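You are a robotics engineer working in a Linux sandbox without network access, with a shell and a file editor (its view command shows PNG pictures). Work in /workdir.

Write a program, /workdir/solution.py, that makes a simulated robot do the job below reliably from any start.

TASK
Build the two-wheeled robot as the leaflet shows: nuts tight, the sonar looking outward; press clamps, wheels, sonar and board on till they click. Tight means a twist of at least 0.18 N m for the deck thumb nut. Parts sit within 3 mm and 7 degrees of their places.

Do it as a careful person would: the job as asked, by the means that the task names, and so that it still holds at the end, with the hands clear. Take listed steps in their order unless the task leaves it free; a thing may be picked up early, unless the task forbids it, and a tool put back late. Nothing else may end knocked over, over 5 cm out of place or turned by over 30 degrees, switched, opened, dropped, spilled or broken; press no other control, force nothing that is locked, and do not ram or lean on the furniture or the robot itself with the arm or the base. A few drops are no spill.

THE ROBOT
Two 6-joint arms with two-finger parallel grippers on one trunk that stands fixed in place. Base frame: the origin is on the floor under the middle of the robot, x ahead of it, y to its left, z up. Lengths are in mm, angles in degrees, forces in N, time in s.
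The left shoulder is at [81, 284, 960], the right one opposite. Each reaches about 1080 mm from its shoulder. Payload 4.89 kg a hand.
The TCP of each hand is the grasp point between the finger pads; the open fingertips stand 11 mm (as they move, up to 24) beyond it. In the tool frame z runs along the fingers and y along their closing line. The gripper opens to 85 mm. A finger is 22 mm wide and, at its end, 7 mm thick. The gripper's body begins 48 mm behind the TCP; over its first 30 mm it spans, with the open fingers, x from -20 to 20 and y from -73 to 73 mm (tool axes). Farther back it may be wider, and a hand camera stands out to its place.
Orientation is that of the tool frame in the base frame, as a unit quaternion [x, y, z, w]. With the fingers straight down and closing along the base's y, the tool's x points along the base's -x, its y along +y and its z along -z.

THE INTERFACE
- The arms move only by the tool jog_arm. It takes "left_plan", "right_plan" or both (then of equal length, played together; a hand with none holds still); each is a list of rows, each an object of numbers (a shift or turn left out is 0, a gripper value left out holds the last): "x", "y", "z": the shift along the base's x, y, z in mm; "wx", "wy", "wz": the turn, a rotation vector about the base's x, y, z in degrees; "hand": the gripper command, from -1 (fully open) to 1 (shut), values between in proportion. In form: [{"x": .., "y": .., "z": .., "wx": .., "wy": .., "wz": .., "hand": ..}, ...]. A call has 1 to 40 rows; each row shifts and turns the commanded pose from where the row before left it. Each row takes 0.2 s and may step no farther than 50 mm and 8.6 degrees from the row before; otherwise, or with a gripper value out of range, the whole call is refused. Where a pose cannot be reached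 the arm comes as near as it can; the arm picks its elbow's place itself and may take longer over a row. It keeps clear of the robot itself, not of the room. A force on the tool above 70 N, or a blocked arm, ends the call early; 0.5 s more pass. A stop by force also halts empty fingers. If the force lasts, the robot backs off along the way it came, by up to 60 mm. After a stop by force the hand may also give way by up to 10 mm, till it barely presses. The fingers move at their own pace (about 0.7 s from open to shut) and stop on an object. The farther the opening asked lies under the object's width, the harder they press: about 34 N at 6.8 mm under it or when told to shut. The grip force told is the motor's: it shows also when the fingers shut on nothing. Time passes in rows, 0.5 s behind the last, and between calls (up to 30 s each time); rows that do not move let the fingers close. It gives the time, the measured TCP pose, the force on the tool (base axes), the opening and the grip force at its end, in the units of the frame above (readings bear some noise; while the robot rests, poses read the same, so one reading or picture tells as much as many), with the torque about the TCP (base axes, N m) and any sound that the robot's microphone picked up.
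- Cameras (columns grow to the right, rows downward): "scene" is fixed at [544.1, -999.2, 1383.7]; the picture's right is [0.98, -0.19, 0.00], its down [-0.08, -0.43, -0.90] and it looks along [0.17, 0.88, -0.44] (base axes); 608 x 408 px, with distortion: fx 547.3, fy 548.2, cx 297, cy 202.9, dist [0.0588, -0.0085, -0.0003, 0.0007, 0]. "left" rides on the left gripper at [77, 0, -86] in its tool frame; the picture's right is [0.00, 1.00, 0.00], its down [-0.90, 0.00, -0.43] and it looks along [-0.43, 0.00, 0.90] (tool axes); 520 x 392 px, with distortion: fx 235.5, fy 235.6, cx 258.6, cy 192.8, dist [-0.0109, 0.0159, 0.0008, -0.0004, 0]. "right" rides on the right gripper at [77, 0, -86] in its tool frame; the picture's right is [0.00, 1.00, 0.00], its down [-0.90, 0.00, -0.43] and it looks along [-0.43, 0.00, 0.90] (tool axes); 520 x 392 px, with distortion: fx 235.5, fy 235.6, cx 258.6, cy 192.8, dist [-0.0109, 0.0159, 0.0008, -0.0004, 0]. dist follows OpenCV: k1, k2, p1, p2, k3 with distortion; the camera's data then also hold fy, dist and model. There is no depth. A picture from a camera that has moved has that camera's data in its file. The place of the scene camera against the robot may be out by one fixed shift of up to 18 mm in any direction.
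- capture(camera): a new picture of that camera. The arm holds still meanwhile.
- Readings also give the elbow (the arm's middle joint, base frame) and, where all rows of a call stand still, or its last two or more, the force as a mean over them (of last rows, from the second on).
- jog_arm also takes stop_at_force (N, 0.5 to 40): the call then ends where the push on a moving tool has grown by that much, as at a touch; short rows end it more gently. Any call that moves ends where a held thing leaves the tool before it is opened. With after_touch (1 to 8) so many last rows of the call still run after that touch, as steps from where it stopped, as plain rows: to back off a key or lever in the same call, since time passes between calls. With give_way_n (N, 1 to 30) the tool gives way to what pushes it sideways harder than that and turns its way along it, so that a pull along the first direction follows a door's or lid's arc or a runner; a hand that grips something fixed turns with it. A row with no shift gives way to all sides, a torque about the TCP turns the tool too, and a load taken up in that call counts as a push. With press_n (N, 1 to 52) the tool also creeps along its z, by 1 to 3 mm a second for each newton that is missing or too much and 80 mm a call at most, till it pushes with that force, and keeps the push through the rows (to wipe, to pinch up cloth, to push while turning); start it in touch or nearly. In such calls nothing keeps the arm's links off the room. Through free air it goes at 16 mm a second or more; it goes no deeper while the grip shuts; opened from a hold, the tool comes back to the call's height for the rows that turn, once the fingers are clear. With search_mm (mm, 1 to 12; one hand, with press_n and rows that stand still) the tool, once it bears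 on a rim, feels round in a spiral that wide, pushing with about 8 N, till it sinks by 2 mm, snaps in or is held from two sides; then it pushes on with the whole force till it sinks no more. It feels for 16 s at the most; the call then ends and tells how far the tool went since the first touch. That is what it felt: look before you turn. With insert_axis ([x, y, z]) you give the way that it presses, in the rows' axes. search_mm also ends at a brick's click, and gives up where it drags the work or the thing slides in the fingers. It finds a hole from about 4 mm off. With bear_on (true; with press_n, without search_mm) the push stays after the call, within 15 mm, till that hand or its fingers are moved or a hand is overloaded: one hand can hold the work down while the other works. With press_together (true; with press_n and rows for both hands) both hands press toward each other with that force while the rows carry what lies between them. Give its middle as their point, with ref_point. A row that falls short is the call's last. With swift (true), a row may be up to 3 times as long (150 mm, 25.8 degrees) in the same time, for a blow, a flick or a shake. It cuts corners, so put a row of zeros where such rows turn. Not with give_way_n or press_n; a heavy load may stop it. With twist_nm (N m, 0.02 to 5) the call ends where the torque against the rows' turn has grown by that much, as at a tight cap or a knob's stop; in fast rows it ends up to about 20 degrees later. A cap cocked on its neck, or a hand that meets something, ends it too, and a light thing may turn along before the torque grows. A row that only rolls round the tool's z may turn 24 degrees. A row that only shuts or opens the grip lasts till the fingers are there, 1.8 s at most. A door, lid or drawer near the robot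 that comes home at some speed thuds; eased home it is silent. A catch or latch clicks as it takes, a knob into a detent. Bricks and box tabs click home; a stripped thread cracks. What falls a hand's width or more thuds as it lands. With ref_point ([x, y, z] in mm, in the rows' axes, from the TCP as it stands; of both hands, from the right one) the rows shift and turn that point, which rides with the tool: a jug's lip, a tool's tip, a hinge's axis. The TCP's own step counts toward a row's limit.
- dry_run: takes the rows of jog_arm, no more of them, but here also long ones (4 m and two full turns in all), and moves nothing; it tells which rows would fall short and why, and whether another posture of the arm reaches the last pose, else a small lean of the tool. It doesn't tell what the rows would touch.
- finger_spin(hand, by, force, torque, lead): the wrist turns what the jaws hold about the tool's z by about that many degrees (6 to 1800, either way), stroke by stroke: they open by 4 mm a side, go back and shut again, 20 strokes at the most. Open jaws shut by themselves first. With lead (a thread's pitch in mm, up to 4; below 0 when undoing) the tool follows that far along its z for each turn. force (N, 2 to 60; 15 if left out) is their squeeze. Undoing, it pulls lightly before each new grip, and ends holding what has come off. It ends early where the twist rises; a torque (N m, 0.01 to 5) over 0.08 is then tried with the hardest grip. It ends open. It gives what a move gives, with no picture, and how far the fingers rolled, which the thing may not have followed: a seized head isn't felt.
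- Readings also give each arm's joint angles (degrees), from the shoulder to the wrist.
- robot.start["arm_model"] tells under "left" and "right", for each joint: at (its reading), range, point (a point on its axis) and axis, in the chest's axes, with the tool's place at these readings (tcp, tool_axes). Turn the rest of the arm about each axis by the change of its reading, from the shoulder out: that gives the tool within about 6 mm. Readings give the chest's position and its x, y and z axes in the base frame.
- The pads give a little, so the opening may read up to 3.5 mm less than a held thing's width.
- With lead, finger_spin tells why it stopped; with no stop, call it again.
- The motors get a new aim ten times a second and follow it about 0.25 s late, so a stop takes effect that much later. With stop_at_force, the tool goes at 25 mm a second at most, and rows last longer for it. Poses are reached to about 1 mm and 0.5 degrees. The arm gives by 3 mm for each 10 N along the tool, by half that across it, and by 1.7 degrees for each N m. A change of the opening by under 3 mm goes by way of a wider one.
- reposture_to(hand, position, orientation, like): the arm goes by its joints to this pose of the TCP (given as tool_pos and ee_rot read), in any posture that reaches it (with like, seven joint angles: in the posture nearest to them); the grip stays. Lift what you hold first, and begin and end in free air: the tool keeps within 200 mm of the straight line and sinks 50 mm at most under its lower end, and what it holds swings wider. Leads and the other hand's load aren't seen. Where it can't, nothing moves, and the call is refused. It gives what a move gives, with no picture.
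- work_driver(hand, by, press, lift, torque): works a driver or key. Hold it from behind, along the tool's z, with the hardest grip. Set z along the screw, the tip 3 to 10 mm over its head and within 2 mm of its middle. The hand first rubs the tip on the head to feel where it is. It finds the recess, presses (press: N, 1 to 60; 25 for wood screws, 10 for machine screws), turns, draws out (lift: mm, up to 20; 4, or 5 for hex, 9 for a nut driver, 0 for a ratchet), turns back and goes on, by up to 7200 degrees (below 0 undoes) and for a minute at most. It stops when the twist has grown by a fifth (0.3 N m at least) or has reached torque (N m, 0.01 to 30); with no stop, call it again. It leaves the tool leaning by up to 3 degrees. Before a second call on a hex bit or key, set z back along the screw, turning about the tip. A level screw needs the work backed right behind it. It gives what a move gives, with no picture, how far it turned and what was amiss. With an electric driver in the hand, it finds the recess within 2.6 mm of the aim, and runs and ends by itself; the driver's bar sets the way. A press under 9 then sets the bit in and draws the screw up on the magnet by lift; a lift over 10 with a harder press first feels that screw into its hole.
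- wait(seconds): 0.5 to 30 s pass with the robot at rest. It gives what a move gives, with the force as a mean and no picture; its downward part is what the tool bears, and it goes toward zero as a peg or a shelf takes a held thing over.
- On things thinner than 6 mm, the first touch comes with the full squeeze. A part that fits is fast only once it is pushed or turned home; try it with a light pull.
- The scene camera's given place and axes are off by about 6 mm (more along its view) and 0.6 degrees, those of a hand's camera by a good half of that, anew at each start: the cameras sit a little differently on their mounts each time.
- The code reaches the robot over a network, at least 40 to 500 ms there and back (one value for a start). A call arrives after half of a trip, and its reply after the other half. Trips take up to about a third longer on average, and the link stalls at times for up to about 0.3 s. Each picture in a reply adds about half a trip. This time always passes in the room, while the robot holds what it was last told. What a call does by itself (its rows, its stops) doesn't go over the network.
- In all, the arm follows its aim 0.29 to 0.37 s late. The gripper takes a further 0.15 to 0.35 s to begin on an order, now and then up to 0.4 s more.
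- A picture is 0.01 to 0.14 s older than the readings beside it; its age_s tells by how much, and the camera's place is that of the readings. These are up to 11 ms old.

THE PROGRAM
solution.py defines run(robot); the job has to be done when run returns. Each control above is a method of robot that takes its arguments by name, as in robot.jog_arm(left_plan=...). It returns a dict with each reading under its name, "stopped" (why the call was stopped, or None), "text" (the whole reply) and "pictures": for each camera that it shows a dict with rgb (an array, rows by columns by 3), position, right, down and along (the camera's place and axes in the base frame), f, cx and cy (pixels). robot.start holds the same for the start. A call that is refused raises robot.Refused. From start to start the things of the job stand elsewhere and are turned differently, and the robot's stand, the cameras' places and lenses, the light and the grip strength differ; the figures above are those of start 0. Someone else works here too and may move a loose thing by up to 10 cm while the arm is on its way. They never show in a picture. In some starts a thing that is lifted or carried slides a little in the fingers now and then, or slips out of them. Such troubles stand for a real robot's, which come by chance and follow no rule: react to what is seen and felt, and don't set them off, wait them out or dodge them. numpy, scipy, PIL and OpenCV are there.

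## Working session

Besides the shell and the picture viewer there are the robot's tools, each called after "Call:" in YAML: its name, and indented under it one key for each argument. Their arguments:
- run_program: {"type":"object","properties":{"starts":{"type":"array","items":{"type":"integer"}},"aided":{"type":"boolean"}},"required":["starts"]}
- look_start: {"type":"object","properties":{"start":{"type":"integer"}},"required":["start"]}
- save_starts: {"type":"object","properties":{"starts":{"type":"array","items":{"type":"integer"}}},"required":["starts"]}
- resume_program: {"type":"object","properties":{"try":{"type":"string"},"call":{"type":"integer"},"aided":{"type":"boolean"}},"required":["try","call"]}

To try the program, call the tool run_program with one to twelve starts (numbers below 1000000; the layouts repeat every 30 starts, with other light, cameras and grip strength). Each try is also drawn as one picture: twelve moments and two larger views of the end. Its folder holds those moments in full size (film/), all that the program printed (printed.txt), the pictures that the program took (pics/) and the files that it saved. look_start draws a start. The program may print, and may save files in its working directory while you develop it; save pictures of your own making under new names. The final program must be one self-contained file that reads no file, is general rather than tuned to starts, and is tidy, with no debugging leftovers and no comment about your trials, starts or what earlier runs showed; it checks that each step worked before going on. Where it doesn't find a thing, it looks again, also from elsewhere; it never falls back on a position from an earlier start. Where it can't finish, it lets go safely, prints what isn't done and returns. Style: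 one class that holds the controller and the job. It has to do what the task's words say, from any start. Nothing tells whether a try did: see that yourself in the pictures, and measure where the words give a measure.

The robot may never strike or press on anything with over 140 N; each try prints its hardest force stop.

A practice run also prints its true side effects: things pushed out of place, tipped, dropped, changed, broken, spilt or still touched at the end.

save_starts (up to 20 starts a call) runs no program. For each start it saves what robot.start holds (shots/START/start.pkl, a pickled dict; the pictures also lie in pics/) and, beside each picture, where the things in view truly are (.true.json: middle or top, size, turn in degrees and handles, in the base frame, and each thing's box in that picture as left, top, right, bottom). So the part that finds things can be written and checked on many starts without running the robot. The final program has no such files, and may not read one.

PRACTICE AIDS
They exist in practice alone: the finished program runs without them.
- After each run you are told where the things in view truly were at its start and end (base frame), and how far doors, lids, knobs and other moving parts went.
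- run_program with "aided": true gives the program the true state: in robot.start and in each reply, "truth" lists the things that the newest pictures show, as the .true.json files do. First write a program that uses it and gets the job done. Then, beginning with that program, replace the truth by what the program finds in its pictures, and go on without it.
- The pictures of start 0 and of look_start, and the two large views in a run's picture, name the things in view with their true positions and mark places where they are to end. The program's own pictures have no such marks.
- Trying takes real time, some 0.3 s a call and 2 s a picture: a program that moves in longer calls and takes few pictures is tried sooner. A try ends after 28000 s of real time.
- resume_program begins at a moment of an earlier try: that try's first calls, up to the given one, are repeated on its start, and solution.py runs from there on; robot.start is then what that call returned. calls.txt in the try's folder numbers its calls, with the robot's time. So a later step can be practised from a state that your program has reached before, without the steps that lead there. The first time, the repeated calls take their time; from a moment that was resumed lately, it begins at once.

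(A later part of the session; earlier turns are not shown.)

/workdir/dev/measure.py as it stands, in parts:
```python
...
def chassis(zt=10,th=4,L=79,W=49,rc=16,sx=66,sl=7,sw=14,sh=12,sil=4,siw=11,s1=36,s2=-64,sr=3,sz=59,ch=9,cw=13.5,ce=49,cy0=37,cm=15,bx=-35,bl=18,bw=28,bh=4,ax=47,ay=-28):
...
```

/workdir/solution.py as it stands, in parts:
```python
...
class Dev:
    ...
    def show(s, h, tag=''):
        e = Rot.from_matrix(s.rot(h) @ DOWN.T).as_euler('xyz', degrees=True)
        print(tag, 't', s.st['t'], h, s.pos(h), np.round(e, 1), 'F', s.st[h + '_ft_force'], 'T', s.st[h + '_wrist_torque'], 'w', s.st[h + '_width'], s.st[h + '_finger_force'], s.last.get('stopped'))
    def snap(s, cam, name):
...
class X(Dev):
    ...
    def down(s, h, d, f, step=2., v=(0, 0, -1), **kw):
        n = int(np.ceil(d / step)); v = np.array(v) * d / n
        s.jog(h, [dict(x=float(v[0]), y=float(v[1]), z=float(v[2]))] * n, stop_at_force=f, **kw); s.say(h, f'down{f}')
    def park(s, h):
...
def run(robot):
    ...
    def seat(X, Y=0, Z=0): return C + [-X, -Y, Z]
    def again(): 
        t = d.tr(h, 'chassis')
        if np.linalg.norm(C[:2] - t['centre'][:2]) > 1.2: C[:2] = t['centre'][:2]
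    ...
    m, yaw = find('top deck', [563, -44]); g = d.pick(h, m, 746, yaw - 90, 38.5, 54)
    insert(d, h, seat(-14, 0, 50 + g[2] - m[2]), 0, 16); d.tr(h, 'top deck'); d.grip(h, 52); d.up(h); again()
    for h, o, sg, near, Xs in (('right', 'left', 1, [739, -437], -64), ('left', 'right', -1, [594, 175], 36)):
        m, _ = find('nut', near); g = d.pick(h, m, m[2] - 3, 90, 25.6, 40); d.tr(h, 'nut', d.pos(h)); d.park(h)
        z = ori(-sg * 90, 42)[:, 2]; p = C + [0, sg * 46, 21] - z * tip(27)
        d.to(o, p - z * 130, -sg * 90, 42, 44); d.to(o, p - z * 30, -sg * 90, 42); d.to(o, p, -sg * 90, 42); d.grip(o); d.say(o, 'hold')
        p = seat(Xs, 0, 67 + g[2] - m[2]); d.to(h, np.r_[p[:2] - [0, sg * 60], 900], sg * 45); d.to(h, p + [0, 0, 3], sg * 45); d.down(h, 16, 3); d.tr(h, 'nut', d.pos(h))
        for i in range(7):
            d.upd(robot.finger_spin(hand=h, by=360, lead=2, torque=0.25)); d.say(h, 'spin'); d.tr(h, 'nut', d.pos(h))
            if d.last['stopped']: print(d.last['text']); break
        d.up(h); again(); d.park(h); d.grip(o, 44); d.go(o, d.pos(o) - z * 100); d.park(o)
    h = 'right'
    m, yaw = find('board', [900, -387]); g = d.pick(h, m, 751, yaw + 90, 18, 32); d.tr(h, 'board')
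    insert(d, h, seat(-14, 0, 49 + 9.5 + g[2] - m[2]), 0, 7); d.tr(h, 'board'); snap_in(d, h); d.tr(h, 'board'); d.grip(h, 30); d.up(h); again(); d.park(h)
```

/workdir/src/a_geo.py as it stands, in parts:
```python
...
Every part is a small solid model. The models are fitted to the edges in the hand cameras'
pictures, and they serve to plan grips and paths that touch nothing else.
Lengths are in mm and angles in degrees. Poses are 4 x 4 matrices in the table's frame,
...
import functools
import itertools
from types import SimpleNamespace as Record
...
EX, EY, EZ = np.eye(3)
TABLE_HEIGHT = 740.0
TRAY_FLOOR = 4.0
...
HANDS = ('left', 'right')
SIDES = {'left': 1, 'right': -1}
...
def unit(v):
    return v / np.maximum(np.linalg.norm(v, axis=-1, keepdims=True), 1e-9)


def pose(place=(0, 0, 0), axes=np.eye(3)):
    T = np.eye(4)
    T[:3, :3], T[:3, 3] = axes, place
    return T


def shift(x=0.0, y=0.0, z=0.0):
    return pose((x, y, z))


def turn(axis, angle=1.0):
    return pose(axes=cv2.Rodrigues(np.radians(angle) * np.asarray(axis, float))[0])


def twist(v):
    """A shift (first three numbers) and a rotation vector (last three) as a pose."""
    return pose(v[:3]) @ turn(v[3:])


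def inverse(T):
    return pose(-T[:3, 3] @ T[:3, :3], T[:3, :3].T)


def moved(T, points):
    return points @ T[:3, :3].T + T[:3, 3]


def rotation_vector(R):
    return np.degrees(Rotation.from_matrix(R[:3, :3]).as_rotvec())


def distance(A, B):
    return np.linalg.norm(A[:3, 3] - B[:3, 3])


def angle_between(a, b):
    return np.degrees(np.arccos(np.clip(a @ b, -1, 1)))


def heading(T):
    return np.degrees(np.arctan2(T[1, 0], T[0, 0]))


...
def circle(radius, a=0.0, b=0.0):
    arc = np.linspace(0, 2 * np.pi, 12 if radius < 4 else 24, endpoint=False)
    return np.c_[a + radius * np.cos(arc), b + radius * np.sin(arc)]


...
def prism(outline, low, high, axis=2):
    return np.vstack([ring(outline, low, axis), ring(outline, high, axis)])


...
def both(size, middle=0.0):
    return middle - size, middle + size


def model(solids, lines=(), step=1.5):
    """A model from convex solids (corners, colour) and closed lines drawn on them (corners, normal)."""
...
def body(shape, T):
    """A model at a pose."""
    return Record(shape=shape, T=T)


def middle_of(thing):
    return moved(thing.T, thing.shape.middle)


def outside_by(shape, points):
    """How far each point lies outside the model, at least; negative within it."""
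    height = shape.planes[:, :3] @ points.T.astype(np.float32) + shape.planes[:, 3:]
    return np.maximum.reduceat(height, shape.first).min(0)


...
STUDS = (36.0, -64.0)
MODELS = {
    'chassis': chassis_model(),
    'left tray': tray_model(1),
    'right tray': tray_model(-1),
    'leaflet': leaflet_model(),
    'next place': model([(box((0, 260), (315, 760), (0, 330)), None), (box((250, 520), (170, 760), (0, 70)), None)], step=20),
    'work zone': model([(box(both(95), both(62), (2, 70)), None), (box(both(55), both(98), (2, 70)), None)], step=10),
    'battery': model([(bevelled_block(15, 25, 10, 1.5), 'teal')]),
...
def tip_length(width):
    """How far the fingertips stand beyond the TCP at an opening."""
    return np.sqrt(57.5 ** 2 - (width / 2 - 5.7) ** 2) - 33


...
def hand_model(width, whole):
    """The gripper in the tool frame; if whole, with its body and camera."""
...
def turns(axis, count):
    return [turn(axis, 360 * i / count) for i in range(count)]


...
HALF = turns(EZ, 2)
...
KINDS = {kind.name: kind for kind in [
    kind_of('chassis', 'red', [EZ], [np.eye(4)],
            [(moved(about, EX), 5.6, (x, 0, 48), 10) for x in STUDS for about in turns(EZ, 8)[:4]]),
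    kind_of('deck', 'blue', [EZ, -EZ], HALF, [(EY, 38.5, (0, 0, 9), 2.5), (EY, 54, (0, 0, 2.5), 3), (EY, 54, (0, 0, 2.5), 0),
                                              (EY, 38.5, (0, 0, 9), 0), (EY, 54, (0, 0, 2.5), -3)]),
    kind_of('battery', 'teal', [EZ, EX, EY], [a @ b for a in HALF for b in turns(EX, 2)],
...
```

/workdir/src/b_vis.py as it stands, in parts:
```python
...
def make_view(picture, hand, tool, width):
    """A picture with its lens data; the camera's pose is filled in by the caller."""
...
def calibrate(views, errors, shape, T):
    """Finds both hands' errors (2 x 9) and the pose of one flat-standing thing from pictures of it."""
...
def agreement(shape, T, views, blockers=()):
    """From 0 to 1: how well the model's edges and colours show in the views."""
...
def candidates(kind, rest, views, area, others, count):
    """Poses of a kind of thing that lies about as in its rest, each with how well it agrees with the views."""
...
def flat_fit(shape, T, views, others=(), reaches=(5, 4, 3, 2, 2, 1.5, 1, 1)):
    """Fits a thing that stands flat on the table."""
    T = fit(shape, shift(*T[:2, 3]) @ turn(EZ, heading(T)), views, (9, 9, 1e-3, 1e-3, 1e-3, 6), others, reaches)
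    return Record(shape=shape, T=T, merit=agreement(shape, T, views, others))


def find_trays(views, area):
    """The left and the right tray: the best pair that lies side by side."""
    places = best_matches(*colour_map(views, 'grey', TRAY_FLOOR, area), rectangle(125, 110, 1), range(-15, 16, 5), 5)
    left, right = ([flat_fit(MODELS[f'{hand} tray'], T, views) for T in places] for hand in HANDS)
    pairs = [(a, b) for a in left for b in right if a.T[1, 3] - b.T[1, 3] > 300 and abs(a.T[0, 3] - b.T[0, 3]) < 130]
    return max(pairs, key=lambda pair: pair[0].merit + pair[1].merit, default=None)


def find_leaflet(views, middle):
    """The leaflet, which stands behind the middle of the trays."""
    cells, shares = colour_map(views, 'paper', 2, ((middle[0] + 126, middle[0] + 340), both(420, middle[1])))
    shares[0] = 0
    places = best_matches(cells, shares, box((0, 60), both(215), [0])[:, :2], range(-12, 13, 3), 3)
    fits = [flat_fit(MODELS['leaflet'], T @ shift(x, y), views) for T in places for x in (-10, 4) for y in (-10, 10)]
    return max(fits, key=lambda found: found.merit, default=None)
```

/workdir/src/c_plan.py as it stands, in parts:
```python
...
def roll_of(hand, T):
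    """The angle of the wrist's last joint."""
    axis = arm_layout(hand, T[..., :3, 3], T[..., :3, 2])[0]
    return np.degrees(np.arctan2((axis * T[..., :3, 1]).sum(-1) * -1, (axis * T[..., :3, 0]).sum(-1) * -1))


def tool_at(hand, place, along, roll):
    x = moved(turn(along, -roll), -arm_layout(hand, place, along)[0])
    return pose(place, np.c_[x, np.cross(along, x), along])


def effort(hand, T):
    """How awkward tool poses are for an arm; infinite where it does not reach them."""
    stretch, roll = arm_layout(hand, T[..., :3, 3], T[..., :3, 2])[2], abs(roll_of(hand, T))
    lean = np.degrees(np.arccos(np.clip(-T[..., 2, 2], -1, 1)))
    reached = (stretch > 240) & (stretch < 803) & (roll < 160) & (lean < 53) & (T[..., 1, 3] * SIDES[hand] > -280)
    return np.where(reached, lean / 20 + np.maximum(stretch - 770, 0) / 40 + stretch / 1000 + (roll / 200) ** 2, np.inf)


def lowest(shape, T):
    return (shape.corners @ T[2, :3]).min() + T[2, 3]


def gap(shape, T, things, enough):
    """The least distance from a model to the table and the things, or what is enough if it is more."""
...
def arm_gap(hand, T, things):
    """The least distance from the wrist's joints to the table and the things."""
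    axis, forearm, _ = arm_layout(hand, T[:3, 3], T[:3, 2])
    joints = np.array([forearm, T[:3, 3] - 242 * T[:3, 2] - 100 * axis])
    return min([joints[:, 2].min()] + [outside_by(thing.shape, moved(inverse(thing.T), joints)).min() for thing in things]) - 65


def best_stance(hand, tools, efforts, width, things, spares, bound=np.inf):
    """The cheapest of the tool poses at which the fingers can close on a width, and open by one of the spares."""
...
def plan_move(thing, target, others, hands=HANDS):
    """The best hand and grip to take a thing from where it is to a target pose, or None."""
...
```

```bash
cd /workdir; cat >> src/c_plan.py <<'E'


def free_spots(thing, middle, others):
    """Places on the table or in a tray with room all round for a thing, the handiest first."""
    room = model([(prism(circle(thing.shape.radius + 16), TRAY_FLOOR + 1.5, 60), None)], step=6)
    places = [middle + (x, y, 0) for x in range(-160, 101, 20) for y in range(-420, 421, 20)]
    places.sort(key=lambda place: np.linalg.norm(place - middle_of(thing)) + 1.2 * np.linalg.norm(place - (660, middle[1], 0)))
    taken = []
    for place in places:
        if (place[0] - thing.shape.radius > middle[0] - 190 and all(np.linalg.norm(place - other) > 35 for other in taken)
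                and gap(room, pose(place), others, 1) > 0):
            taken.append(place)
            in_tray = any(outside_by(other.shape, moved(inverse(other.T), place[None] + EZ))[0] < 0 for other in others)
            yield pose(place + EZ * TRAY_FLOOR * in_tray)


def plan_stopover(thing, target, spots, others):
    """A pose at a free spot, and the move there, from which a thing can go on to its target, if it has one."""
    kind, found = thing.kind, []
    for spot, rest, yaw in ((spot, rest, yaw) for spot in spots for rest in kind.rests[:1] + kind.rests[1:] * (not found) for yaw in turns(EZ, 8)):
        T = spot @ yaw @ shift(*-moved(rest, kind.shape.middle)[:2]) @ rest
        plan = plan_move(thing, T, others)
        onward = plan and (plan_move(Record(kind=kind, shape=kind.shape, T=T), target, others) if target is not None else plan)
        if onward:
            found.append((plan.cost + onward.cost, T, plan))
        if len(found) == 6:
            break
    return min(found, key=lambda option: option[0])[1:] if found else (None, None)
E
cat > src/d_job.py <<'E'


# ---------------------------------------------------------------- the job

def step_of(name, seat, rim, caught, clicks=False, way=-EZ):
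    """A part's seat on the chassis and the way in. It may first touch a rim that far before the seat,
    and it has entered once it is less than caught from it."""
    return Record(kind=KINDS[name], seat=seat, rim=rim, caught=caught, clicks=clicks, way=way, part=None, done=False)


def leaflet_steps():
    return [step_of('battery', shift(-35, 0, 22), 4, 2),
            *[step_of('motor', side @ shift(0, 32, 26), 8, 2.5) for side in HALF],
            *[step_of('clamp', side @ shift(0, 26, 26.3), 24, 4, True) for side in HALF],
            *[step_of('wheel', side @ shift(0, 58, 26.2), 10.5, 4, True, moved(side, -EY)) for side in HALF],
            step_of('sonar', shift(68.2, 0, 36), 9.5, 5.5, True),
            *[step_of('pillar', shift(x, 0, 28), 48, 3) for x in STUDS],
            step_of('deck', shift(-14, 0, 44), 16, 3),
            *[step_of('nut', shift(x, 0, 62), 5, 1.5) for x in STUDS],
            step_of('board', shift(-14, 0, 48.5), 7.5, 4.5, True)]


RETRY_OFFSETS = [(0, 0), (0, 0), (0, 0.9), (0, -0.9), (0.9, 0), (-0.9, 0), (1, 1), (-1, -1), (1, -1), (-1, 1), (0, 2), (0, -2), (2, 0), (-2, 0)]
TRAVEL_HEIGHT = 64
BELIEVABLE = 0.45


class Setback(Exception):
    """Something did not go as planned; the step may be tried again."""


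def other_hand(hand):
    return HANDS[1 - HANDS.index(hand)]


def nearer_hand(point):
    return 'left' if point[1] > 0 else 'right'


class Builder:
    """Controls both arms and does the job."""

    def __init__(self, robot):
        self.robot, self.readings = robot, dict(robot.start)
        self.errors = np.zeros((2, 9))
        self.aims = {hand: self.tool(hand) for hand in HANDS}
        self.steps = leaflet_steps()
        self.fixtures, self.parts = [], []
        self.middle = self.chassis = self.load = self.holder = None
        self.clicked = False

    # ------------------------------------------------------------ what is known

    def told_tool(self, hand):
        return pose(self.readings[f'{hand}_tool_pos'], Rotation.from_quat(self.readings[f'{hand}_ee_rot']).as_matrix())

    def tool(self, hand):
        return pose(self.errors[HANDS.index(hand), 6:] - TABLE_HEIGHT * EZ) @ self.told_tool(hand)

    def width(self, hand):
        return self.readings[f'{hand}_width']

    def hand_body(self, hand):
        return body(hand_model(round(self.width(hand)), True), self.tool(hand))

    def others(self, *left_out):
        return self.fixtures + [part for part in self.parts if all(part is not thing for thing in left_out)]

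    def loose_parts(self):
        return [part for part in self.parts if part.seat is None and part is not self.chassis]

    def zone(self, T=None):
        return body(MODELS['work zone'], self.chassis.T if T is None else T)

    def set_chassis(self, T):
        self.chassis.T = T
        for part in self.parts:
            if part.seat is not None:
                part.T = T @ part.seat

    # ------------------------------------------------------------ moving

    def call(self, control, **arguments):
        """Calls a control, takes in its readings and checks that what is carried is still held."""
        try:
            reply = getattr(self.robot, control)(**arguments)
        except self.robot.Refused as refusal:
            raise Setback(f'{control} was refused: {refusal}')
        self.readings.update(reply)
        self.clicked |= 'snap' in str(reply.get('heard'))
        if reply.get('stopped') or control == 'finger_spin':
            self.aims = {hand: self.tool(hand) if f'{hand}_plan' in arguments or arguments.get('hand') == hand else self.aims[hand] for hand in HANDS}
        if self.load:
            load = self.load
            load.part.T = self.tool(load.hand) @ load.hold
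            if self.width(load.hand) < max(load.width - 6, load.width / 3):
                self.load = None
                self.aims[load.hand] = self.tool(load.hand)
                load.part.T = shift(*load.part.T[:2, 3]) @ load.part.kind.rests[0]
                raise Setback(f'the {load.part.kind.name} slipped out of the fingers')
        return reply

    def jog(self, hand, path, stride=48.0, **options):
        """Moves a tool through poses; tells whether it was stopped on the way."""
        rows, last = [], self.aims[hand]
        for T in path:
            change = np.r_[T[:3, 3] - last[:3, 3], rotation_vector(T @ inverse(last))]
            count = int(max(np.linalg.norm(change[:3]) / stride, np.linalg.norm(change[3:]) / 8.3)) + 1
            rows += [dict(zip(('x', 'y', 'z', 'wx', 'wy', 'wz'), (change / count).tolist()))] * count
            last = T
        for i in range(0, len(rows), 38):
            if self.call('jog_arm', **{f'{hand}_plan': rows[i:i + 38] + [{}, {}]}, **options)['stopped']:
                return True
        error = inverse(last) @ self.tool(hand)
        share = 1 if np.linalg.norm(error[:3, 3]) > 8 else 0.3
        self.aims[hand] = last @ twist(share * np.r_[error[:3, 3], rotation_vector(error)])
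        return False

    def move(self, hand, *path):
        """Moves through free air and checks that the tool arrives."""
        for poses in (path, path[-1:], path[-1:]):
            if self.jog(hand, poses):
                raise Setback(f'the {hand} arm was stopped: {self.readings["stopped"]}')
            if distance(self.tool(hand), path[-1]) < 1.5:
                return
        if distance(self.tool(hand), path[-1]) > 4:
            raise Setback(f'the {hand} arm fell short')

    def feel(self, hand, goal, stride):
        """Moves slowly toward a pose, till a light touch; tells how far the tool stays short of it."""
        way = unit(goal[:3, 3] - self.aims[hand][:3, 3])
        self.jog(hand, [goal], stride, stop_at_force=3)
        return (goal[:3, 3] - self.tool(hand)[:3, 3]) @ way

    def set_opening(self, hand, width):
        if abs(self.width(hand) - width) > 1.5:
            self.call('jog_arm', **{f'{hand}_plan': [{'hand': float(np.clip(1 - width / 42.5, -1, 1))}]})

    def route(self, hand, goal, height):
        """Poses from the tool's aim to a goal, along which the hand and its load keep above a height."""
        start = self.aims[hand]
        ends = np.array([np.r_[T[:3, 3], T[:3, 2], roll_of(hand, T)] for T in (start, goal)])
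        count = int(max(distance(start, goal) / 40, (angle_between(start[:3, 2], goal[:3, 2]) + abs(ends[1, 6] - ends[0, 6])) / 8)) + 2
        poses = [tool_at(hand, mix[:3], unit(mix[3:6]), mix[6]) for mix in np.linspace(*ends, count)]
        return [shift(z=max(0, height - min(lowest(moving.shape, moving.T) for moving in self.moving(hand, T)))) @ T for T in poses]

    def moving(self, hand, T):
        """A hand and its load, if the tool were at a pose."""
        carried = [body(self.load.part.shape, T @ self.load.hold)] if self.load and self.load.hand == hand else []
        return [body(hand_model(round(self.width(hand)), True), T), *carried]

    def is_clear(self, hand, T, margin):
        things = self.others(self.load and self.load.hand == hand and self.load.part) + [self.hand_body(other_hand(hand))]
        return arm_gap(hand, T, things) > margin and all(gap(moving.shape, moving.T, things, margin) >= margin for moving in self.moving(hand, T))

    def travel(self, hand, goal):
        """Takes a tool up, over everything, and down to a goal. The other hand makes room if it is idle."""
        other = other_hand(hand)
        if not (self.holder and self.holder.hand == other or self.load and self.load.hand == other):
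            self.park(other)
        self.fly(hand, goal)

    def fly(self, hand, goal):
        for margin, height in itertools.product((10, 3), range(TRAVEL_HEIGHT, 220, 22)):
            path = self.route(hand, goal, height)
            if all(self.is_clear(hand, T, margin) for T in path):
                return self.move(hand, *path, goal)
        raise Setback(f'the {hand} hand has no free way')

    def park(self, hand):
        home = tool_at(hand, np.array([440, 400 * SIDES[hand], 200.0]), -EZ, 0)
        if distance(self.tool(hand), home) > 10:
            self.fly(hand, home)

    def rise(self, hand, height):
        self.move(hand, shift(z=height) @ self.aims[hand])

    # ------------------------------------------------------------ looking

    def look(self, hand):
        view = make_view(self.call('capture', camera=hand)['pictures'][hand], hand, self.told_tool(hand), self.width(hand))
        aim(view, self.errors[HANDS.index(hand)])
        return view

    def look_at(self, hand, point, roll, far, leans=(0, 15, 30, 45)):
        """A picture with the fingers pointing at a point from about that far; they lean outward if they must."""
        outward = unit(point * (1, 1, 0) - (60, 420 * SIDES[hand], 0))
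        for further, lean, turned in itertools.product((0, 40, 90), np.radians(leans), (roll, roll / 3)):
            along = outward * np.sin(lean) - EZ * np.cos(lean)
            T = tool_at(hand, point - along * (far + further), along, turned)
            things = self.others()
            if np.isfinite(effort(hand, T)) and gap(hand_model(85, True), T, things, 20) >= 20 and arm_gap(hand, T, things) > 20:
                self.travel(hand, T)
                self.set_opening(hand, 85)
                return [self.look(hand)]
        return []

    def scan(self, xs, ys, roll, far):
        """Pictures from above a grid of places."""
        points = [np.array([x, y, 0.0]) for i, y in enumerate(ys) for x in xs[::(-1) ** i]]
        return [view for point in points for view in self.look_at(nearer_hand(point), point, roll, far)]

    def scan_bench(self, roll):
        return self.scan(self.middle[0] + np.array([-120, 30, 180]), self.middle[1] + np.array([350, 115, -115, -350]), roll, 150)

    def bench_area(self):
        return (self.middle[0] - 220, self.middle[0] + 300), both(520, self.middle[1])

    def search(self, kind, views, area, others):
        """The pose of a kind of thing within an area that the views bear out best, or None."""
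        found = []
        for rest in kind.rests:
            found += candidates(kind, shift(z=2) @ rest, views, area, others, 4)
            if any(candidate.merit > 0.66 for candidate in found):
                break
        return max((candidate for candidate in found if candidate.merit > BELIEVABLE), key=lambda candidate: candidate.merit, default=None)

    def add_parts(self, kinds, views):
        """Adds the parts of these kinds that are still missing; tells whether all are there now."""
        for kind in kinds:
            for _ in range(kind.count - sum(part.kind is kind for part in self.parts)):
                found = self.search(kind, views, self.bench_area(), self.others())
                if found:
                    self.parts.append(Record(kind=kind, shape=kind.shape, T=found.T, seat=None))
        return all(sum(part.kind is kind for part in self.parts) == kind.count for kind in kinds)

    def survey(self):
        """Finds the trays, the leaflet and all the parts, and calibrates the cameras on the chassis."""
        views, trays = [], None
        for roll in (0, 60, -60):
            views += self.scan([570, 770], [130, -130], roll, 200)
            trays = find_trays(views, ((400, 1100), (-640, 600)))
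            if trays and min(tray.merit for tray in trays) > 0.25:
                break
        if not trays:
            raise Setback('the trays are not to be seen')
        self.middle = (trays[0].T[:3, 3] + trays[1].T[:3, 3]) / 2
        self.fixtures = [*trays, body(MODELS['next place'], pose(trays[0].T[:3, 3]))]
        views += self.scan_bench(0)
        self.fixtures += filter(None, [find_leaflet(views, self.middle)])
        self.parts = []
        if not (self.add_parts([KINDS['chassis']], views) or self.add_parts([KINDS['chassis']], self.scan_bench(60))):
            raise Setback('the chassis is not to be seen')
        self.chassis = self.parts[0]
        self.calibrate_cameras()
        for view in views:
            aim(view, self.errors[HANDS.index(view.hand)])
        for tray in trays:
            tray.T = flat_fit(tray.shape, tray.T, views).T
        for roll in (60, -60):
            if self.add_parts(KINDS.values(), views):
                return
            views += self.scan_bench(roll)
        self.add_parts(KINDS.values(), views)

    def calibrate_cameras(self):
        for _ in range(3):
            point = middle_of(self.chassis)
            views = [view for hand in HANDS[::-1] for roll, leans in ((-85, (0, 15, 30)), (0, (35, 20)), (85, (0, 15, 30)))
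                     for view in self.look_at(hand, point, roll, 90, leans)]
            errors, T = calibrate(views, self.errors, self.chassis.shape, flat_fit(self.chassis.shape, self.chassis.T, views).T)
            if min(agreement(self.chassis.shape, T, [view]) for view in views) > BELIEVABLE:
                self.errors, self.chassis.T = errors, T
                self.aims = {hand: self.tool(hand) for hand in HANDS}
                return
            self.inspect(self.chassis, nearer_hand(point))
        raise Setback('the cameras do not agree on the chassis')

    def refine(self, part, views):
        """Fits a loose part to the views; tells whether the newest of them shows it there."""
        if part is self.chassis:
            return self.follow_chassis(views)
        others = self.others(part)
        T = fit(part.shape, part.T, views, (3, 3, 2, 3, 3, 6), others, (4, 3, 2, 1.5, 1, 1))
        if min(agreement(part.shape, T, views, others), agreement(part.shape, T, views[-1:], others) + 0.05) < BELIEVABLE:
            return False
        part.T = T
        return True

    def follow_chassis(self, views):
        """Fits the chassis, with what is on it, to the views; tells whether they show it there."""
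        others = self.others(self.chassis) + [self.hand_body(hand) for hand in HANDS if all(view.hand != hand for view in views)]
        found = flat_fit(self.chassis.shape, self.chassis.T, views, others)
        if min(found.merit, agreement(found.shape, found.T, views[-1:], others) + 0.05) < BELIEVABLE:
            return False
        self.set_chassis(found.T)
        return True

    def inspect(self, part, hand):
        """Looks closely at a part from two sides. If it has gone, looks for it around there, then on the whole bench."""
        for attempt in range(4):
            point = middle_of(part)
            views = self.look_at(hand, point, -50, 85) + self.look_at(hand, point, 50, 85)
            if views and self.refine(part, views):
                return views
            others = [thing for thing in self.others(part) if part is not self.chassis or getattr(thing, 'seat', None) is None]
            area = both(150, point[0]), both(150, point[1])
            found = attempt == 0 and self.search(part.kind, views, area, others)
            found = found or self.search(part.kind, views + self.scan(both(50, point[0]), both(60, point[1]), 30 * attempt, 150), area, others)
            found = found or self.search(part.kind, self.scan_bench(30 * attempt), self.bench_area(), others)
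            if found:
                part.T = found.T
                self.set_chassis(self.chassis.T)
                hand = nearer_hand(middle_of(part))
        raise Setback(f'the {part.kind.name} is not to be seen')

    def refine_hold(self, view):
        """Fits the carried part to its hand's picture, in case it sits otherwise than it was gripped."""
        load, shape = self.load, self.load.part.shape
        T, axes = view.tool @ load.hold, view.tool[:3, :3]
        firm = fit(shape, T, [view], (0.5, 0.2, 0.05, 0.05, 0.1, 0.2), reaches=(2, 1.5, 1, 1), axes=axes)
        starts = [view.tool @ shift(x, 0, z) @ turn(EY, angle) @ load.hold for x, z, angle in itertools.product((-3, 3), (0, 5), (-8, 0, 8))]
        slid = max((fit(shape, start, [view], (3, 0.2, 3, 0.2, 8, 0.2), axes=axes) for start in starts), key=lambda T: agreement(shape, T, [view]))
        load.part.T = slid if agreement(shape, slid, [view]) > agreement(shape, firm, [view]) + 0.1 else firm
        load.hold = inverse(view.tool) @ load.part.T

    # ------------------------------------------------------------ picking and placing

    def close_on(self, hand, T, width):
        """Lowers the open fingers to a pose and shuts them; checks that they hold something that wide."""
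        self.move(hand, shift(z=18) @ T)
        if self.feel(hand, T, 3) > 2.5:
            self.rise(hand, 30)
            raise Setback('the fingers met something on their way down')
        opening = self.width(hand)
        self.set_opening(hand, -5)
        if not max(width - 4.5, width / 3) < self.width(hand) < width + 2.5:
            self.let_go(hand, opening)
            raise Setback('the fingers did not close on the part')

    def let_go(self, hand, opening):
        self.load = None if self.load and self.load.hand == hand else self.load
        self.set_opening(hand, opening)
        self.rise(hand, 35)

    def pick(self, part, plan, views):
        """Grips a part as planned; tells whether it was still there."""
        hand, grip = plan.hand, plan.grip
        self.travel(hand, shift(z=35) @ plan.pick.T)
        before = part.T
        if not self.refine(part, views + [self.look(hand)]) or distance(part.T, before) > 2.5:
            return False
        part.T = part.T @ part.kind.likes[plan.pick.like]
        self.set_opening(hand, plan.pick.opening)
        self.close_on(hand, part.T @ grip.T, grip.width)
        hold = inverse(grip.T)
        hold[[0, 2], 3] = (inverse(self.tool(hand)) @ part.T)[[0, 2], 3]
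        self.load = Record(hand=hand, part=part, hold=hold, width=grip.width, opening=plan.put.opening, like=part.kind.likes[plan.put.like])
        self.jog(hand, [shift(z=25) @ self.aims[hand]], 10)
        return True

    def tool_for(self, target):
        """Where the tool must be for its load to be at a target."""
        return target @ self.load.like @ inverse(self.load.hold)

    def put_down(self, target):
        load = self.load
        self.travel(load.hand, shift(z=20) @ self.tool_for(target))
        self.refine_hold(self.look(load.hand))
        self.move(load.hand, shift(z=7) @ self.tool_for(target))
        self.feel(load.hand, shift(z=-4) @ self.tool_for(target), 2)
        self.let_go(load.hand, load.opening)

    def fetch(self, part, target=None):
        """Picks a part up with a grip that suits its target, by way of a free spot if need be.
        With no target, it is only moved to a free spot."""
        for _ in range(7):
            plan = target is not None and plan_move(part, target, self.others(part))
            views = self.inspect(part, plan.hand if plan else nearer_hand(middle_of(part)))
            others, spot = self.others(part), None
            plan = target is not None and plan_move(part, target, others)
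            if not plan:
                spots = itertools.islice(free_spots(part, self.middle, others + [self.zone(), self.zone(self.work_place)]), 12)
                spot, plan = plan_stopover(part, target, list(spots), others)
            if not plan:
                raise Setback(f'the {part.kind.name} cannot be gripped')
            if self.pick(part, plan, views):
                if spot is not None:
                    self.put_down(spot)
                if spot is None or target is None:
                    return
        raise Setback(f'the {part.kind.name} could not be picked up')

    # ------------------------------------------------------------ building

    def in_the_way(self, T):
        return [part for part in self.loose_parts() if gap(part.shape, shift(z=3) @ part.T, [self.zone(T)], 1) <= 0]

    def choose_work_place(self):
        """A pose for the chassis between the trays, its front toward the robot, in good reach and with few parts in the way."""
        def cost(T):
            cramped = gap(MODELS['work zone'], shift(z=4) @ T, self.fixtures, 1) <= 0 or T[0, 3] - self.middle[0] > 15 or abs(heading(T)) < 160
            return (len(self.in_the_way(T)) + 0.8 * (T is not self.chassis.T) + 10 * cramped + max(0, T[0, 3] - 700) / 45
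                    + max(0, 600 - T[0, 3]) / 80 + abs(T[1, 3] - self.middle[1]) / 100)
        places = [pose(self.middle + (x, y, 0)) @ turn(EZ, 180) for x in range(-115, 11, 12) for y in (-12, 0, 12)]
        return min([self.chassis.T, *places], key=cost)

    def prepare(self):
        """Puts the chassis where both hands can work on it, with no loose part close by."""
        self.work_place = self.choose_work_place()
        for part in self.in_the_way(self.work_place):
            self.fetch(part)
        if distance(self.chassis.T, self.work_place) > 12 or abs(heading(inverse(self.chassis.T) @ self.work_place)) > 10:
            self.fetch(self.chassis, self.work_place)
            self.put_down(self.work_place)
            self.inspect(self.chassis, nearer_hand(self.middle))

    def steady(self, hand, busy):
        """Holds the chassis by a wheel or a clamp, clear of the poses that the other hand will take."""
        options = []
        for part in (step.part for step in self.steps if step.done and step.kind.name in ('wheel', 'clamp')):
            grips = [i for i, grip in enumerate(part.kind.grips) if grip.cost == 0]
            tools = (part.T @ part.kind.tools[grips]).reshape(-1, 4, 4)
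            efforts = effort(hand, tools)
            for i in np.flatnonzero(np.isfinite(efforts) & (tools[:, 1, 2] * SIDES[hand] < -0.3) & (abs(tools[:, 2, 1]) < 0.2)):
                efforts[i] += (20 - gap(hand_model(70, True), shift(z=20) @ tools[i], busy, 20)) / 2
                options.append((tools[i], efforts[i], part.kind.grips[0].width))
        for T, _, width in sorted(options, key=lambda option: option[1]):
            stance = best_stance(hand, [T], [0], width, self.others(), (14, 8))
            if stance:
                self.set_opening(hand, stance.opening)
                self.travel(hand, shift(z=25) @ T)
                before = self.chassis.T
                if not self.follow_chassis([self.look(hand)]):
                    raise Setback('the chassis has moved')
                self.close_on(hand, self.chassis.T @ inverse(before) @ T, width)
                self.holder = Record(hand=hand, opening=stance.opening)
                return
        raise Setback('the chassis cannot be held')

    def stop_steadying(self):
        if self.holder:
            holder, self.holder = self.holder, None
            self.let_go(holder.hand, holder.opening)

    def press(self, hand, way):
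        """Pushes harder step by step, till the part clicks."""
        for _ in range(14):
            if self.clicked or -way @ self.readings[f'{hand}_ft_force'] > 22:
                break
            self.jog(hand, [pose(way) @ self.aims[hand]])
        return self.clicked

    def insert(self, step):
        """Brings the carried part before its seat, lines it up by the camera and pushes it home."""
        hand = self.load.hand
        sideways = np.array([EX, np.cross(EX, step.way)])

        def before_seat(ahead, offset=(0, 0)):
            return self.tool_for(self.chassis.T @ pose(offset @ sideways - ahead * step.way) @ step.seat)

        self.travel(hand, shift(z=8) @ before_seat(step.rim + 5))
        if step.kind.name == 'wheel':
            self.steady(other_hand(hand), [body(hand_model(66, True), before_seat(0))])
        self.clicked = False
        for offset in RETRY_OFFSETS:
            view = self.look(hand)
            self.refine_hold(view)
            if not self.follow_chassis([view]):
                raise Setback('the chassis has moved')
            self.move(hand, before_seat(step.rim + 3, offset))
            short = self.feel(hand, before_seat(-2, offset), 1.5 + step.rim / 20) - 2
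            if self.clicked or short < step.caught and (not step.clicks or self.press(hand, self.chassis.T[:3, :3] @ step.way)):
                return
            self.jog(hand, [before_seat(step.rim + 3, offset)], 6)
        raise Setback(f'the {step.kind.name} does not go in')

    def check_seated(self, part, hand):
        """Checks by the camera that a part lies in its seat."""
        views = [self.look(hand)]
        for roll in (-60, 60, None):
            if self.follow_chassis(views):
                others = self.others(part)
                T = fit(part.shape, part.T, views, (1, 1, 1, 2, 2, 2), others)
                error = inverse(part.T) @ T
                if (agreement(part.shape, T, views, others) > BELIEVABLE and np.linalg.norm(error[:3, 3]) < 2.2
                        and np.linalg.norm(rotation_vector(error)) < 5):
                    return
            if roll is not None:
                views += self.look_at(hand, middle_of(part), roll, 95)
        part.seat = None
        raise Setback(f'the {part.kind.name} does not lie in its seat')

    def mount(self, step):
        target = self.chassis.T @ step.seat
        choice = [part for part in self.loose_parts() if part.kind is step.kind]
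        if not choice:
            raise Setback(f'no {step.kind.name} was found')
        twins = [other for other in self.steps if other.kind is step.kind and other.part is None and other is not step]
        part = min(choice, key=lambda part: distance(part.T, target) - sum(distance(part.T, self.chassis.T @ twin.seat) for twin in twins))
        self.fetch(part, target)
        hand = self.load.hand
        self.insert(step)
        self.let_go(hand, self.load.opening)
        self.stop_steadying()
        part.seat = step.seat
        self.set_chassis(self.chassis.T)
        if not step.clicks:
            self.check_seated(part, hand)
        step.part = part

    def tighten(self, nut):
        """Spins a nut down its stud till it is tight, while the other hand holds the chassis."""
        def over_nut(hand, roll=0):
            return tool_at(hand, nut.T[:3, 3] + EZ * (tip_length(25.6) - 1.5), -EZ, roll)

        hand = min(HANDS, key=lambda hand: effort(hand, over_nut(hand)))
        self.steady(other_hand(hand), [body(hand_model(40, True), shift(z=-6) @ over_nut(hand, roll)) for roll in range(0, 360, 30)])
        self.set_opening(hand, 60)
        self.travel(hand, shift(z=30) @ over_nut(hand))
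        if not self.follow_chassis([self.look(hand)]):
            raise Setback('the chassis has moved')
        self.set_opening(hand, 38)
        self.close_on(hand, over_nut(hand), 25.6)
        for _ in range(5):
            reply = self.call('finger_spin', hand=hand, by=720, lead=1, torque=0.25)
            if reply['stopped']:
                break
        self.let_go(hand, 40)
        self.stop_steadying()
        twist_told = re.search(r'([\d.]+) N m', reply['stopped'] or '')
        if not twist_told or float(twist_told.group(1)) < 0.2:
            raise Setback('the nut is not tight')
        nut.seat = shift(*nut.seat[:2, 3], 56)
        self.set_chassis(self.chassis.T)

    def do_step(self, step):
        if step.part is None:
            self.mount(step)
        if step.kind.name == 'nut':
            self.tighten(step.part)
        step.done = True

    def free_hands(self):
        """Lets go of the chassis, and lays down at a free spot what is carried."""
        self.stop_steadying()
        if self.load:
            load = self.load
            self.rise(load.hand, 30)

    def persist(self, action, *arguments):
        """Does something, and after a setback puts things in order and does it again."""
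        for attempt in range(6):
            try:
                self.free_hands()
                if attempt and self.chassis:
                    self.inspect(self.chassis, nearer_hand(middle_of(self.chassis)))
                return action(*arguments)
            except Setback as setback:
                print(f'Setback: {setback}.')
        raise Setback('too many setbacks')

    def build(self):
        try:
            self.persist(self.survey)
            self.persist(self.prepare)
            for step in self.steps:
                self.persist(self.do_step, step)
        except Setback:
            print('Not done:', ', '.join(step.kind.name for step in self.steps if not step.done))
        for hand in HANDS:
            self.park(hand)


def run(robot):
    Builder(robot).build()
E
sed -i 's/^import itertools$/import itertools\nimport re/' src/a_geo.py
cat > dev/hook.py <<'E'


# ---- development harness
import pickle, time, traceback
LOG = {'views': [], 'events': []}
_OUT = open('trace.txt', 'w')
def _p(*a): print(*a, file=_OUT, flush=True)
def _s(T): return '[%.1f %.1f %.1f|%.1f %.1f %.1f]' % (*T[:3, 3], *Rotation.from_matrix(T[:3, :3]).as_euler('xyz', degrees=True))
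def _d(T): return '[%.2f %.2f %.2f|%.1f %.1f %.1f]' % (*T[:3, 3], *rotation_vector(T))
_NAMES = {'battery': 'pack', 'sonar': 'head'}
class Dev(Builder):
    n = 0; truth = {}
    def call(self, control, **a):
        self.n += 1; r = None
        try:
            r = Builder.call(self, control, **a); return r
        finally:
            R = self.readings
            if R.get('stopped') and (control != 'jog_arm' or 'force' not in R['stopped'] or 'stop_at_force' not in a): _p('   #%d stopped' % self.n, R['stopped'][:200], R.get('fingers rolled', ''))
            if r and r.get('heard'): _p('   #%d heard' % self.n, r['heard'])
    def look(self, hand):
        v = Builder.look(self, hand); v.n = self.n
        LOG['views'].append(dict(n=self.n, hand=hand, tool=v.told_tool, width=self.width(hand), errors=self.errors.copy(), truth=self.readings.get('truth'),
            things=[(next(k for k, m in MODELS.items() if m is t.shape), t.T.copy(), getattr(t, 'seat', None) is not None) for t in self.others()],
            load=self.load and (self.load.part.kind.name, self.load.hold.copy()), other=(self.tool(other_hand(hand)), self.width(other_hand(hand)))))
        return v
    def tr(self, part):
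        m = middle_of(part); L = [np.array(t['centre']) - (0, 0, 740) - m for t in self.readings.get('truth') or [] if t['name'].endswith(_NAMES.get(part.kind.name, part.kind.name))]
        return 'truth%s' % min(L, key=np.linalg.norm).round(1).tolist() if L else ''
    def survey(self):
        Builder.survey(self); _p('t%.0f survey' % self.readings['t'], self.errors.round(1).tolist(), self.middle.round())
        for p in self.parts: _p('   ', p.kind.name, _s(p.T))
    def search(self, kind, views, area, others):
        f = Builder.search(self, kind, views, area, others); _p('  #%d search' % self.n, kind.name, len(views), f and ('%.2f' % f.merit, _s(f.T))); return f
    def refine(self, part, views):
        T = part.T; ok = Builder.refine(self, part, views)
        if part is not self.chassis: _p('  #%d refine' % self.n, part.kind.name, ok, _s(part.T), 'd%.1f' % distance(T, part.T), ['%.2f' % agreement(part.shape, part.T, [v], self.others(part)) for v in views], self.tr(part))
        return ok
    def follow_chassis(self, views):
        T = self.chassis.T; ok = Builder.follow_chassis(self, views)
        _p('  #%d chassis' % self.n, ok, _d(inverse(T) @ self.chassis.T), '%.2f' % agreement(self.chassis.shape, self.chassis.T, views, self.others(self.chassis)), self.tr(self.chassis)); return ok
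    def refine_hold(self, view, *a):
        H = self.load.hold; m = self.load.part.shape.middle; Builder.refine_hold(self, view, *a); G = self.load.hold
        _p('  #%d hold' % self.n, (moved(G, m) - moved(H, m)).round(2).tolist(), rotation_vector(G @ inverse(H)).round(1).tolist(), '%.2f' % agreement(self.load.part.shape, self.load.part.T, [view]), self.tr(self.load.part))
    def pick(self, part, plan, views):
        lean = lambda T: angle_between(T[:3, 2], -EZ)
        _p('  #%d pick' % self.n, part.kind.name, plan.hand, 'w%.0f g%.1f cost%.1f lean %.0f>%.0f roll %.0f>%.0f open %.0f>%.0f' % (plan.grip.width, plan.grip.cost, plan.cost, lean(plan.pick.T), lean(plan.put.T), roll_of(plan.hand, plan.pick.T), roll_of(plan.hand, plan.put.T), plan.pick.opening, plan.put.opening))
        return Builder.pick(self, part, plan, views)
    def put_down(self, target):
        _p('  #%d put' % self.n, _s(target)); Builder.put_down(self, target)
    def feel(self, hand, goal, stride):
        r = Builder.feel(self, hand, goal, stride)
        if self.readings['stopped'] or self.load: _p('  #%d feel %.1f' % (self.n, r), (self.tool(hand) - goal)[:3, 3].round(1).tolist(), self.readings[hand + '_ft_force'], self.readings[hand + '_wrist_torque'], bool(self.readings['stopped']), self.width(hand))
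        return r
    def press(self, hand, way):
        n = self.n; T = self.tool(hand); r = Builder.press(self, hand, way); _p('  #%d press' % self.n, r, self.n - n, '%.1f' % distance(T, self.tool(hand)), self.readings[hand + '_ft_force']); return r
    def steady(self, hand, busy):
        Builder.steady(self, hand, busy); _p('  #%d steady' % self.n, hand, _s(inverse(self.chassis.T) @ self.tool(hand)), self.width(hand))
    def persist(self, action, *a):
        def wrapped(*a):
            _p('t%.0f #%d' % (self.readings['t'], self.n), action.__name__, a[0].kind.name if a else '')
            try: return action(*a)
            except Setback as e: _p('  #%d SETBACK' % self.n, e); raise
        if STOP and (a[0].kind.name if a else action.__name__) == STOP: raise Setback('stop')
        return Builder.persist(self, wrapped, *a)
def run(robot):
    t0 = time.time(); d = Dev(robot)
    try: d.build()
    except Exception: _p(traceback.format_exc()); print(traceback.format_exc()[-600:])
    _p('end t%.0f calls %d pics %d real %.0f cpu %.0f' % (d.readings['t'], d.n, len(LOG['views']), time.time() - t0, time.process_time()))
    pickle.dump(LOG, open('log.pkl', 'wb'))
E
cat > dev/mk.sh <<'E'
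#!/bin/bash
# mk.sh [STOP|final]
cd /workdir
if [ "$1" = final ]; then cat src/[a-d]_*.py > solution.py; else (cat src/[a-d]_*.py dev/hook.py; echo "STOP = '$1'") > solution.py; fi
python -c "import ast;ast.parse(open('solution.py').read())"; wc -l solution.py
E
chmod +x dev/mk.sh; dev/mk.sh prepare
```

```text
1334 solution.py
```

Call:
run_program:
  starts: [1020,1021,1022,1023]
  aided: true

```text
start 1020: the program ran to its end; ended at 302 s after 139 calls; force stops 0; side effects: none; picture: runs/019_start1020/film.png
truly, at the start (base frame, mm): robot chassis middle [830.0, 98.0, 770.0], turned -74.0 degrees; drive motor middle [725.0, 248.0, 754.0], turned -92.0 degrees; deck pillar middle [636.0, 279.0, 756.0], turned -103.0 degrees; drive motor middle [736.0, -126.0, 754.0], turned -89.0 degrees; deck pillar middle [830.0, -162.0, 760.0], turned -138.0 degrees; battery pack middle [694.0, 61.0, 750.0], turned 169.0 degrees; top deck middle [835.0, 423.0, 755.0], turned 161.0 degrees; motor clamp middle [633.0, 195.0, 754.0], turned 140.0 degrees; motor clamp middle [629.0, -164.0, 754.0], turned -113.0 degrees; drive wheel middle [725.0, 365.0, 770.0], turned 71.0 degrees; drive wheel middle [734.0, -243.0, 770.0], turned 68.0 degrees; deck thumb nut middle [695.0, 426.0, 747.0], turned -143.0 degrees; deck thumb nut middle [665.0, 5.0, 747.0], turned 107.0 degrees; control board middle [895.0, -241.0, 753.0], turned -10.0 degrees; sonar head middle [694.0, -163.0, 751.0], turned 87.0 degrees; second robot tray middle [800.0, -174.0, 747.0], turned -91.0 degrees
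truly, at the end (base frame, mm): robot chassis middle [830.0, 98.0, 770.0], turned -74.0 degrees; drive motor middle [725.0, 248.0, 754.0], turned -92.0 degrees; deck pillar middle [636.0, 279.0, 756.0], turned -103.0 degrees; drive motor middle [736.0, -126.0, 754.0], turned -89.0 degrees; deck pillar middle [830.0, -162.0, 760.0], turned -138.0 degrees; battery pack middle [694.0, 61.0, 750.0], turned 169.0 degrees; top deck middle [835.0, 423.0, 755.0], turned 161.0 degrees; motor clamp middle [633.0, 195.0, 754.0], turned 140.0 degrees; motor clamp middle [629.0, -164.0, 754.0], turned -113.0 degrees; drive wheel middle [725.0, 365.0, 770.0], turned 71.0 degrees; drive wheel middle [734.0, -243.0, 770.0], turned 68.0 degrees; deck thumb nut middle [695.0, 426.0, 747.0], turned -143.0 degrees; deck thumb nut middle [665.0, 5.0, 747.0], turned 107.0 degrees; control board middle [895.0, -241.0, 753.0], turned -10.0 degrees; sonar head middle [694.0, -163.0, 751.0], turned 87.0 degrees; first robot tray middle [790.0, 295.0, 747.0], turned -90.0 degrees
Not done: battery, motor, motor, clamp, clamp, wheel, wheel, sonar, pillar, pillar, deck, nut, nut, board

start 1021: the program ran to its end; ended at 182 s after 82 calls; force stops 0; side effects: none; picture: runs/019_start1021/film.png
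truly, at the start (base frame, mm): robot chassis middle [729.0, -119.0, 770.0], turned -90.0 degrees; drive motor middle [625.0, 98.0, 754.0], turned -96.0 degrees; deck pillar middle [774.0, 314.0, 756.0], turned 65.0 degrees; drive motor middle [625.0, -258.0, 754.0], turned -87.0 degrees; deck pillar middle [588.0, -461.0, 756.0], turned 126.0 degrees; battery pack middle [528.0, 171.0, 750.0], turned 88.0 degrees; top deck middle [563.0, -44.0, 746.0], turned 48.0 degrees; motor clamp middle [684.0, 205.0, 758.0], turned -134.0 degrees; motor clamp middle [700.0, -375.0, 758.0], turned 130.0 degrees; drive wheel middle [625.0, 215.0, 770.0], turned 72.0 degrees; drive wheel middle [625.0, -375.0, 770.0], turned 69.0 degrees; deck thumb nut middle [594.0, 175.0, 751.0], turned 90.0 degrees; deck thumb nut middle [739.0, -437.0, 747.0], turned -155.0 degrees; control board middle [923.0, -387.0, 749.0], turned -6.0 degrees; sonar head middle [534.0, -318.0, 747.0], turned -90.0 degrees; first robot tray middle [690.0, 145.0, 747.0], turned -90.0 degrees
truly, at the end (base frame, mm): robot chassis middle [729.0, -119.0, 770.0], turned -90.0 degrees; drive motor middle [625.0, 98.0, 754.0], turned -96.0 degrees; deck pillar middle [774.0, 314.0, 756.0], turned 65.0 degrees; drive motor middle [625.0, -258.0, 754.0], turned -87.0 degrees; deck pillar middle [588.0, -461.0, 756.0], turned 126.0 degrees; battery pack middle [528.0, 171.0, 750.0], turned 88.0 degrees; top deck middle [563.0, -44.0, 746.0], turned 48.0 degrees; motor clamp middle [684.0, 205.0, 758.0], turned -134.0 degrees; motor clamp middle [700.0, -375.0, 758.0], turned 130.0 degrees; drive wheel middle [625.0, 215.0, 770.0], turned 72.0 degrees; drive wheel middle [625.0, -375.0, 770.0], turned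 69.0 degrees; deck thumb nut middle [594.0, 175.0, 751.0], turned 90.0 degrees; deck thumb nut middle [739.0, -437.0, 747.0], turned -155.0 degrees; control board middle [923.0, -387.0, 749.0], turned -6.0 degrees; sonar head middle [534.0, -318.0, 747.0], turned -90.0 degrees; second robot tray middle [690.0, -305.0, 747.0], turned -90.0 degrees
Not done: battery, motor, motor, clamp, clamp, wheel, wheel, sonar, pillar, pillar, deck, nut, nut, board

start 1022: the program ran to its end; ended at 171 s after 72 calls; force stops 0; side effects: none; picture: runs/019_start1022/film.png
truly, at the start (base frame, mm): robot chassis middle [678.0, 25.0, 770.0], turned -80.0 degrees; drive motor middle [575.0, 198.0, 754.0], turned -90.0 degrees; deck pillar middle [530.0, 379.0, 756.0], turned 125.0 degrees; drive motor middle [556.0, -169.0, 754.0], turned -90.0 degrees; deck pillar middle [817.0, -275.0, 756.0], turned -105.0 degrees; battery pack middle [664.0, 165.0, 754.0], turned 25.0 degrees; top deck middle [824.0, 268.0, 752.0], turned 79.0 degrees; motor clamp middle [740.0, 188.0, 758.0], turned 85.0 degrees; motor clamp middle [633.0, -170.0, 758.0], turned 109.0 degrees; drive wheel middle [575.0, 315.0, 770.0], turned 69.0 degrees; drive wheel middle [551.0, -285.0, 770.0], turned 67.0 degrees; deck thumb nut middle [553.0, 80.0, 747.0], turned 73.0 degrees; deck thumb nut middle [496.0, 23.0, 747.0], turned 8.0 degrees; control board middle [707.0, -273.0, 753.0], turned -111.0 degrees; sonar head middle [694.0, -73.0, 747.0], turned 2.0 degrees; second robot tray middle [619.0, -218.0, 747.0], turned -92.0 degrees
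truly, at the end (base frame, mm): robot chassis middle [678.0, 25.0, 770.0], turned -80.0 degrees; drive motor middle [575.0, 198.0, 754.0], turned -90.0 degrees; deck pillar middle [530.0, 379.0, 756.0], turned 125.0 degrees; drive motor middle [556.0, -169.0, 754.0], turned -90.0 degrees; deck pillar middle [817.0, -275.0, 756.0], turned -105.0 degrees; battery pack middle [664.0, 165.0, 754.0], turned 25.0 degrees; top deck middle [824.0, 268.0, 752.0], turned 79.0 degrees; motor clamp middle [740.0, 188.0, 758.0], turned 85.0 degrees; motor clamp middle [633.0, -170.0, 758.0], turned 109.0 degrees; drive wheel middle [575.0, 315.0, 770.0], turned 69.0 degrees; drive wheel middle [551.0, -285.0, 770.0], turned 67.0 degrees; deck thumb nut middle [553.0, 80.0, 747.0], turned 73.0 degrees; deck thumb nut middle [496.0, 23.0, 747.0], turned 8.0 degrees; control board middle [707.0, -273.0, 753.0], turned -111.0 degrees; sonar head middle [694.0, -73.0, 747.0], turned 2.0 degrees; first robot tray middle [640.0, 245.0, 747.0], turned -90.0 degrees
Not done: battery, motor, motor, clamp, clamp, wheel, wheel, sonar, pillar, pillar, deck, nut, nut, board

start 1023: the program ran to its end; ended at 949 s after 553 calls; force stops 0; side effects: none; picture: runs/019_start1023/film.png
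truly, at the start (base frame, mm): robot chassis middle [739.0, 58.0, 770.0], turned -87.0 degrees; drive motor middle [725.0, 248.0, 754.0], turned -91.0 degrees; deck pillar middle [1003.0, 339.0, 756.0], turned 54.0 degrees; drive motor middle [725.0, -108.0, 754.0], turned -88.0 degrees; deck pillar middle [697.0, -304.0, 756.0], turned 51.0 degrees; battery pack middle [821.0, 156.0, 750.0], turned -21.0 degrees; top deck middle [860.0, 315.0, 758.0], turned 0.0 degrees; motor clamp middle [735.0, 456.0, 754.0], turned 120.0 degrees; motor clamp middle [631.0, -35.0, 754.0], turned 143.0 degrees; drive wheel middle [725.0, 365.0, 770.0], turned 70.0 degrees; drive wheel middle [725.0, -225.0, 770.0], turned 69.0 degrees; deck thumb nut middle [898.0, 123.0, 747.0], turned 91.0 degrees; deck thumb nut middle [822.0, -83.0, 751.0], turned 83.0 degrees; control board middle [819.0, -362.0, 749.0], turned 116.0 degrees; sonar head middle [917.0, -291.0, 747.0], turned -148.0 degrees; first robot tray middle [790.0, 295.0, 747.0], turned -90.0 degrees
truly, at the end (base frame, mm): robot chassis middle [739.0, 58.0, 770.0], turned -87.0 degrees; drive motor middle [725.0, 248.0, 754.0], turned -91.0 degrees; drive motor middle [725.0, -108.0, 754.0], turned -88.0 degrees; battery pack middle [821.0, 156.0, 750.0], turned -21.0 degrees; top deck middle [860.0, 315.0, 758.0], turned 0.0 degrees; motor clamp middle [631.0, -35.0, 754.0], turned 143.0 degrees; drive wheel middle [725.0, -225.0, 770.0], turned 69.0 degrees; deck thumb nut middle [822.0, -83.0, 751.0], turned 83.0 degrees; control board middle [819.0, -362.0, 749.0], turned 116.0 degrees; sonar head middle [917.0, -291.0, 747.0], turned -148.0 degrees; first robot tray middle [790.0, 295.0, 747.0], turned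 -90.0 degrees
Setback: the chassis is not to be seen.
Setback: the chassis is not to be seen.
Setback: the chassis is not to be seen.
Setback: the chassis is not to be seen.
Setback: the chassis is not to be seen.
Not done: battery, motor, motor, clamp, clamp, wheel, wheel, sonar, pillar, pillar, deck, nut, nut, board
```

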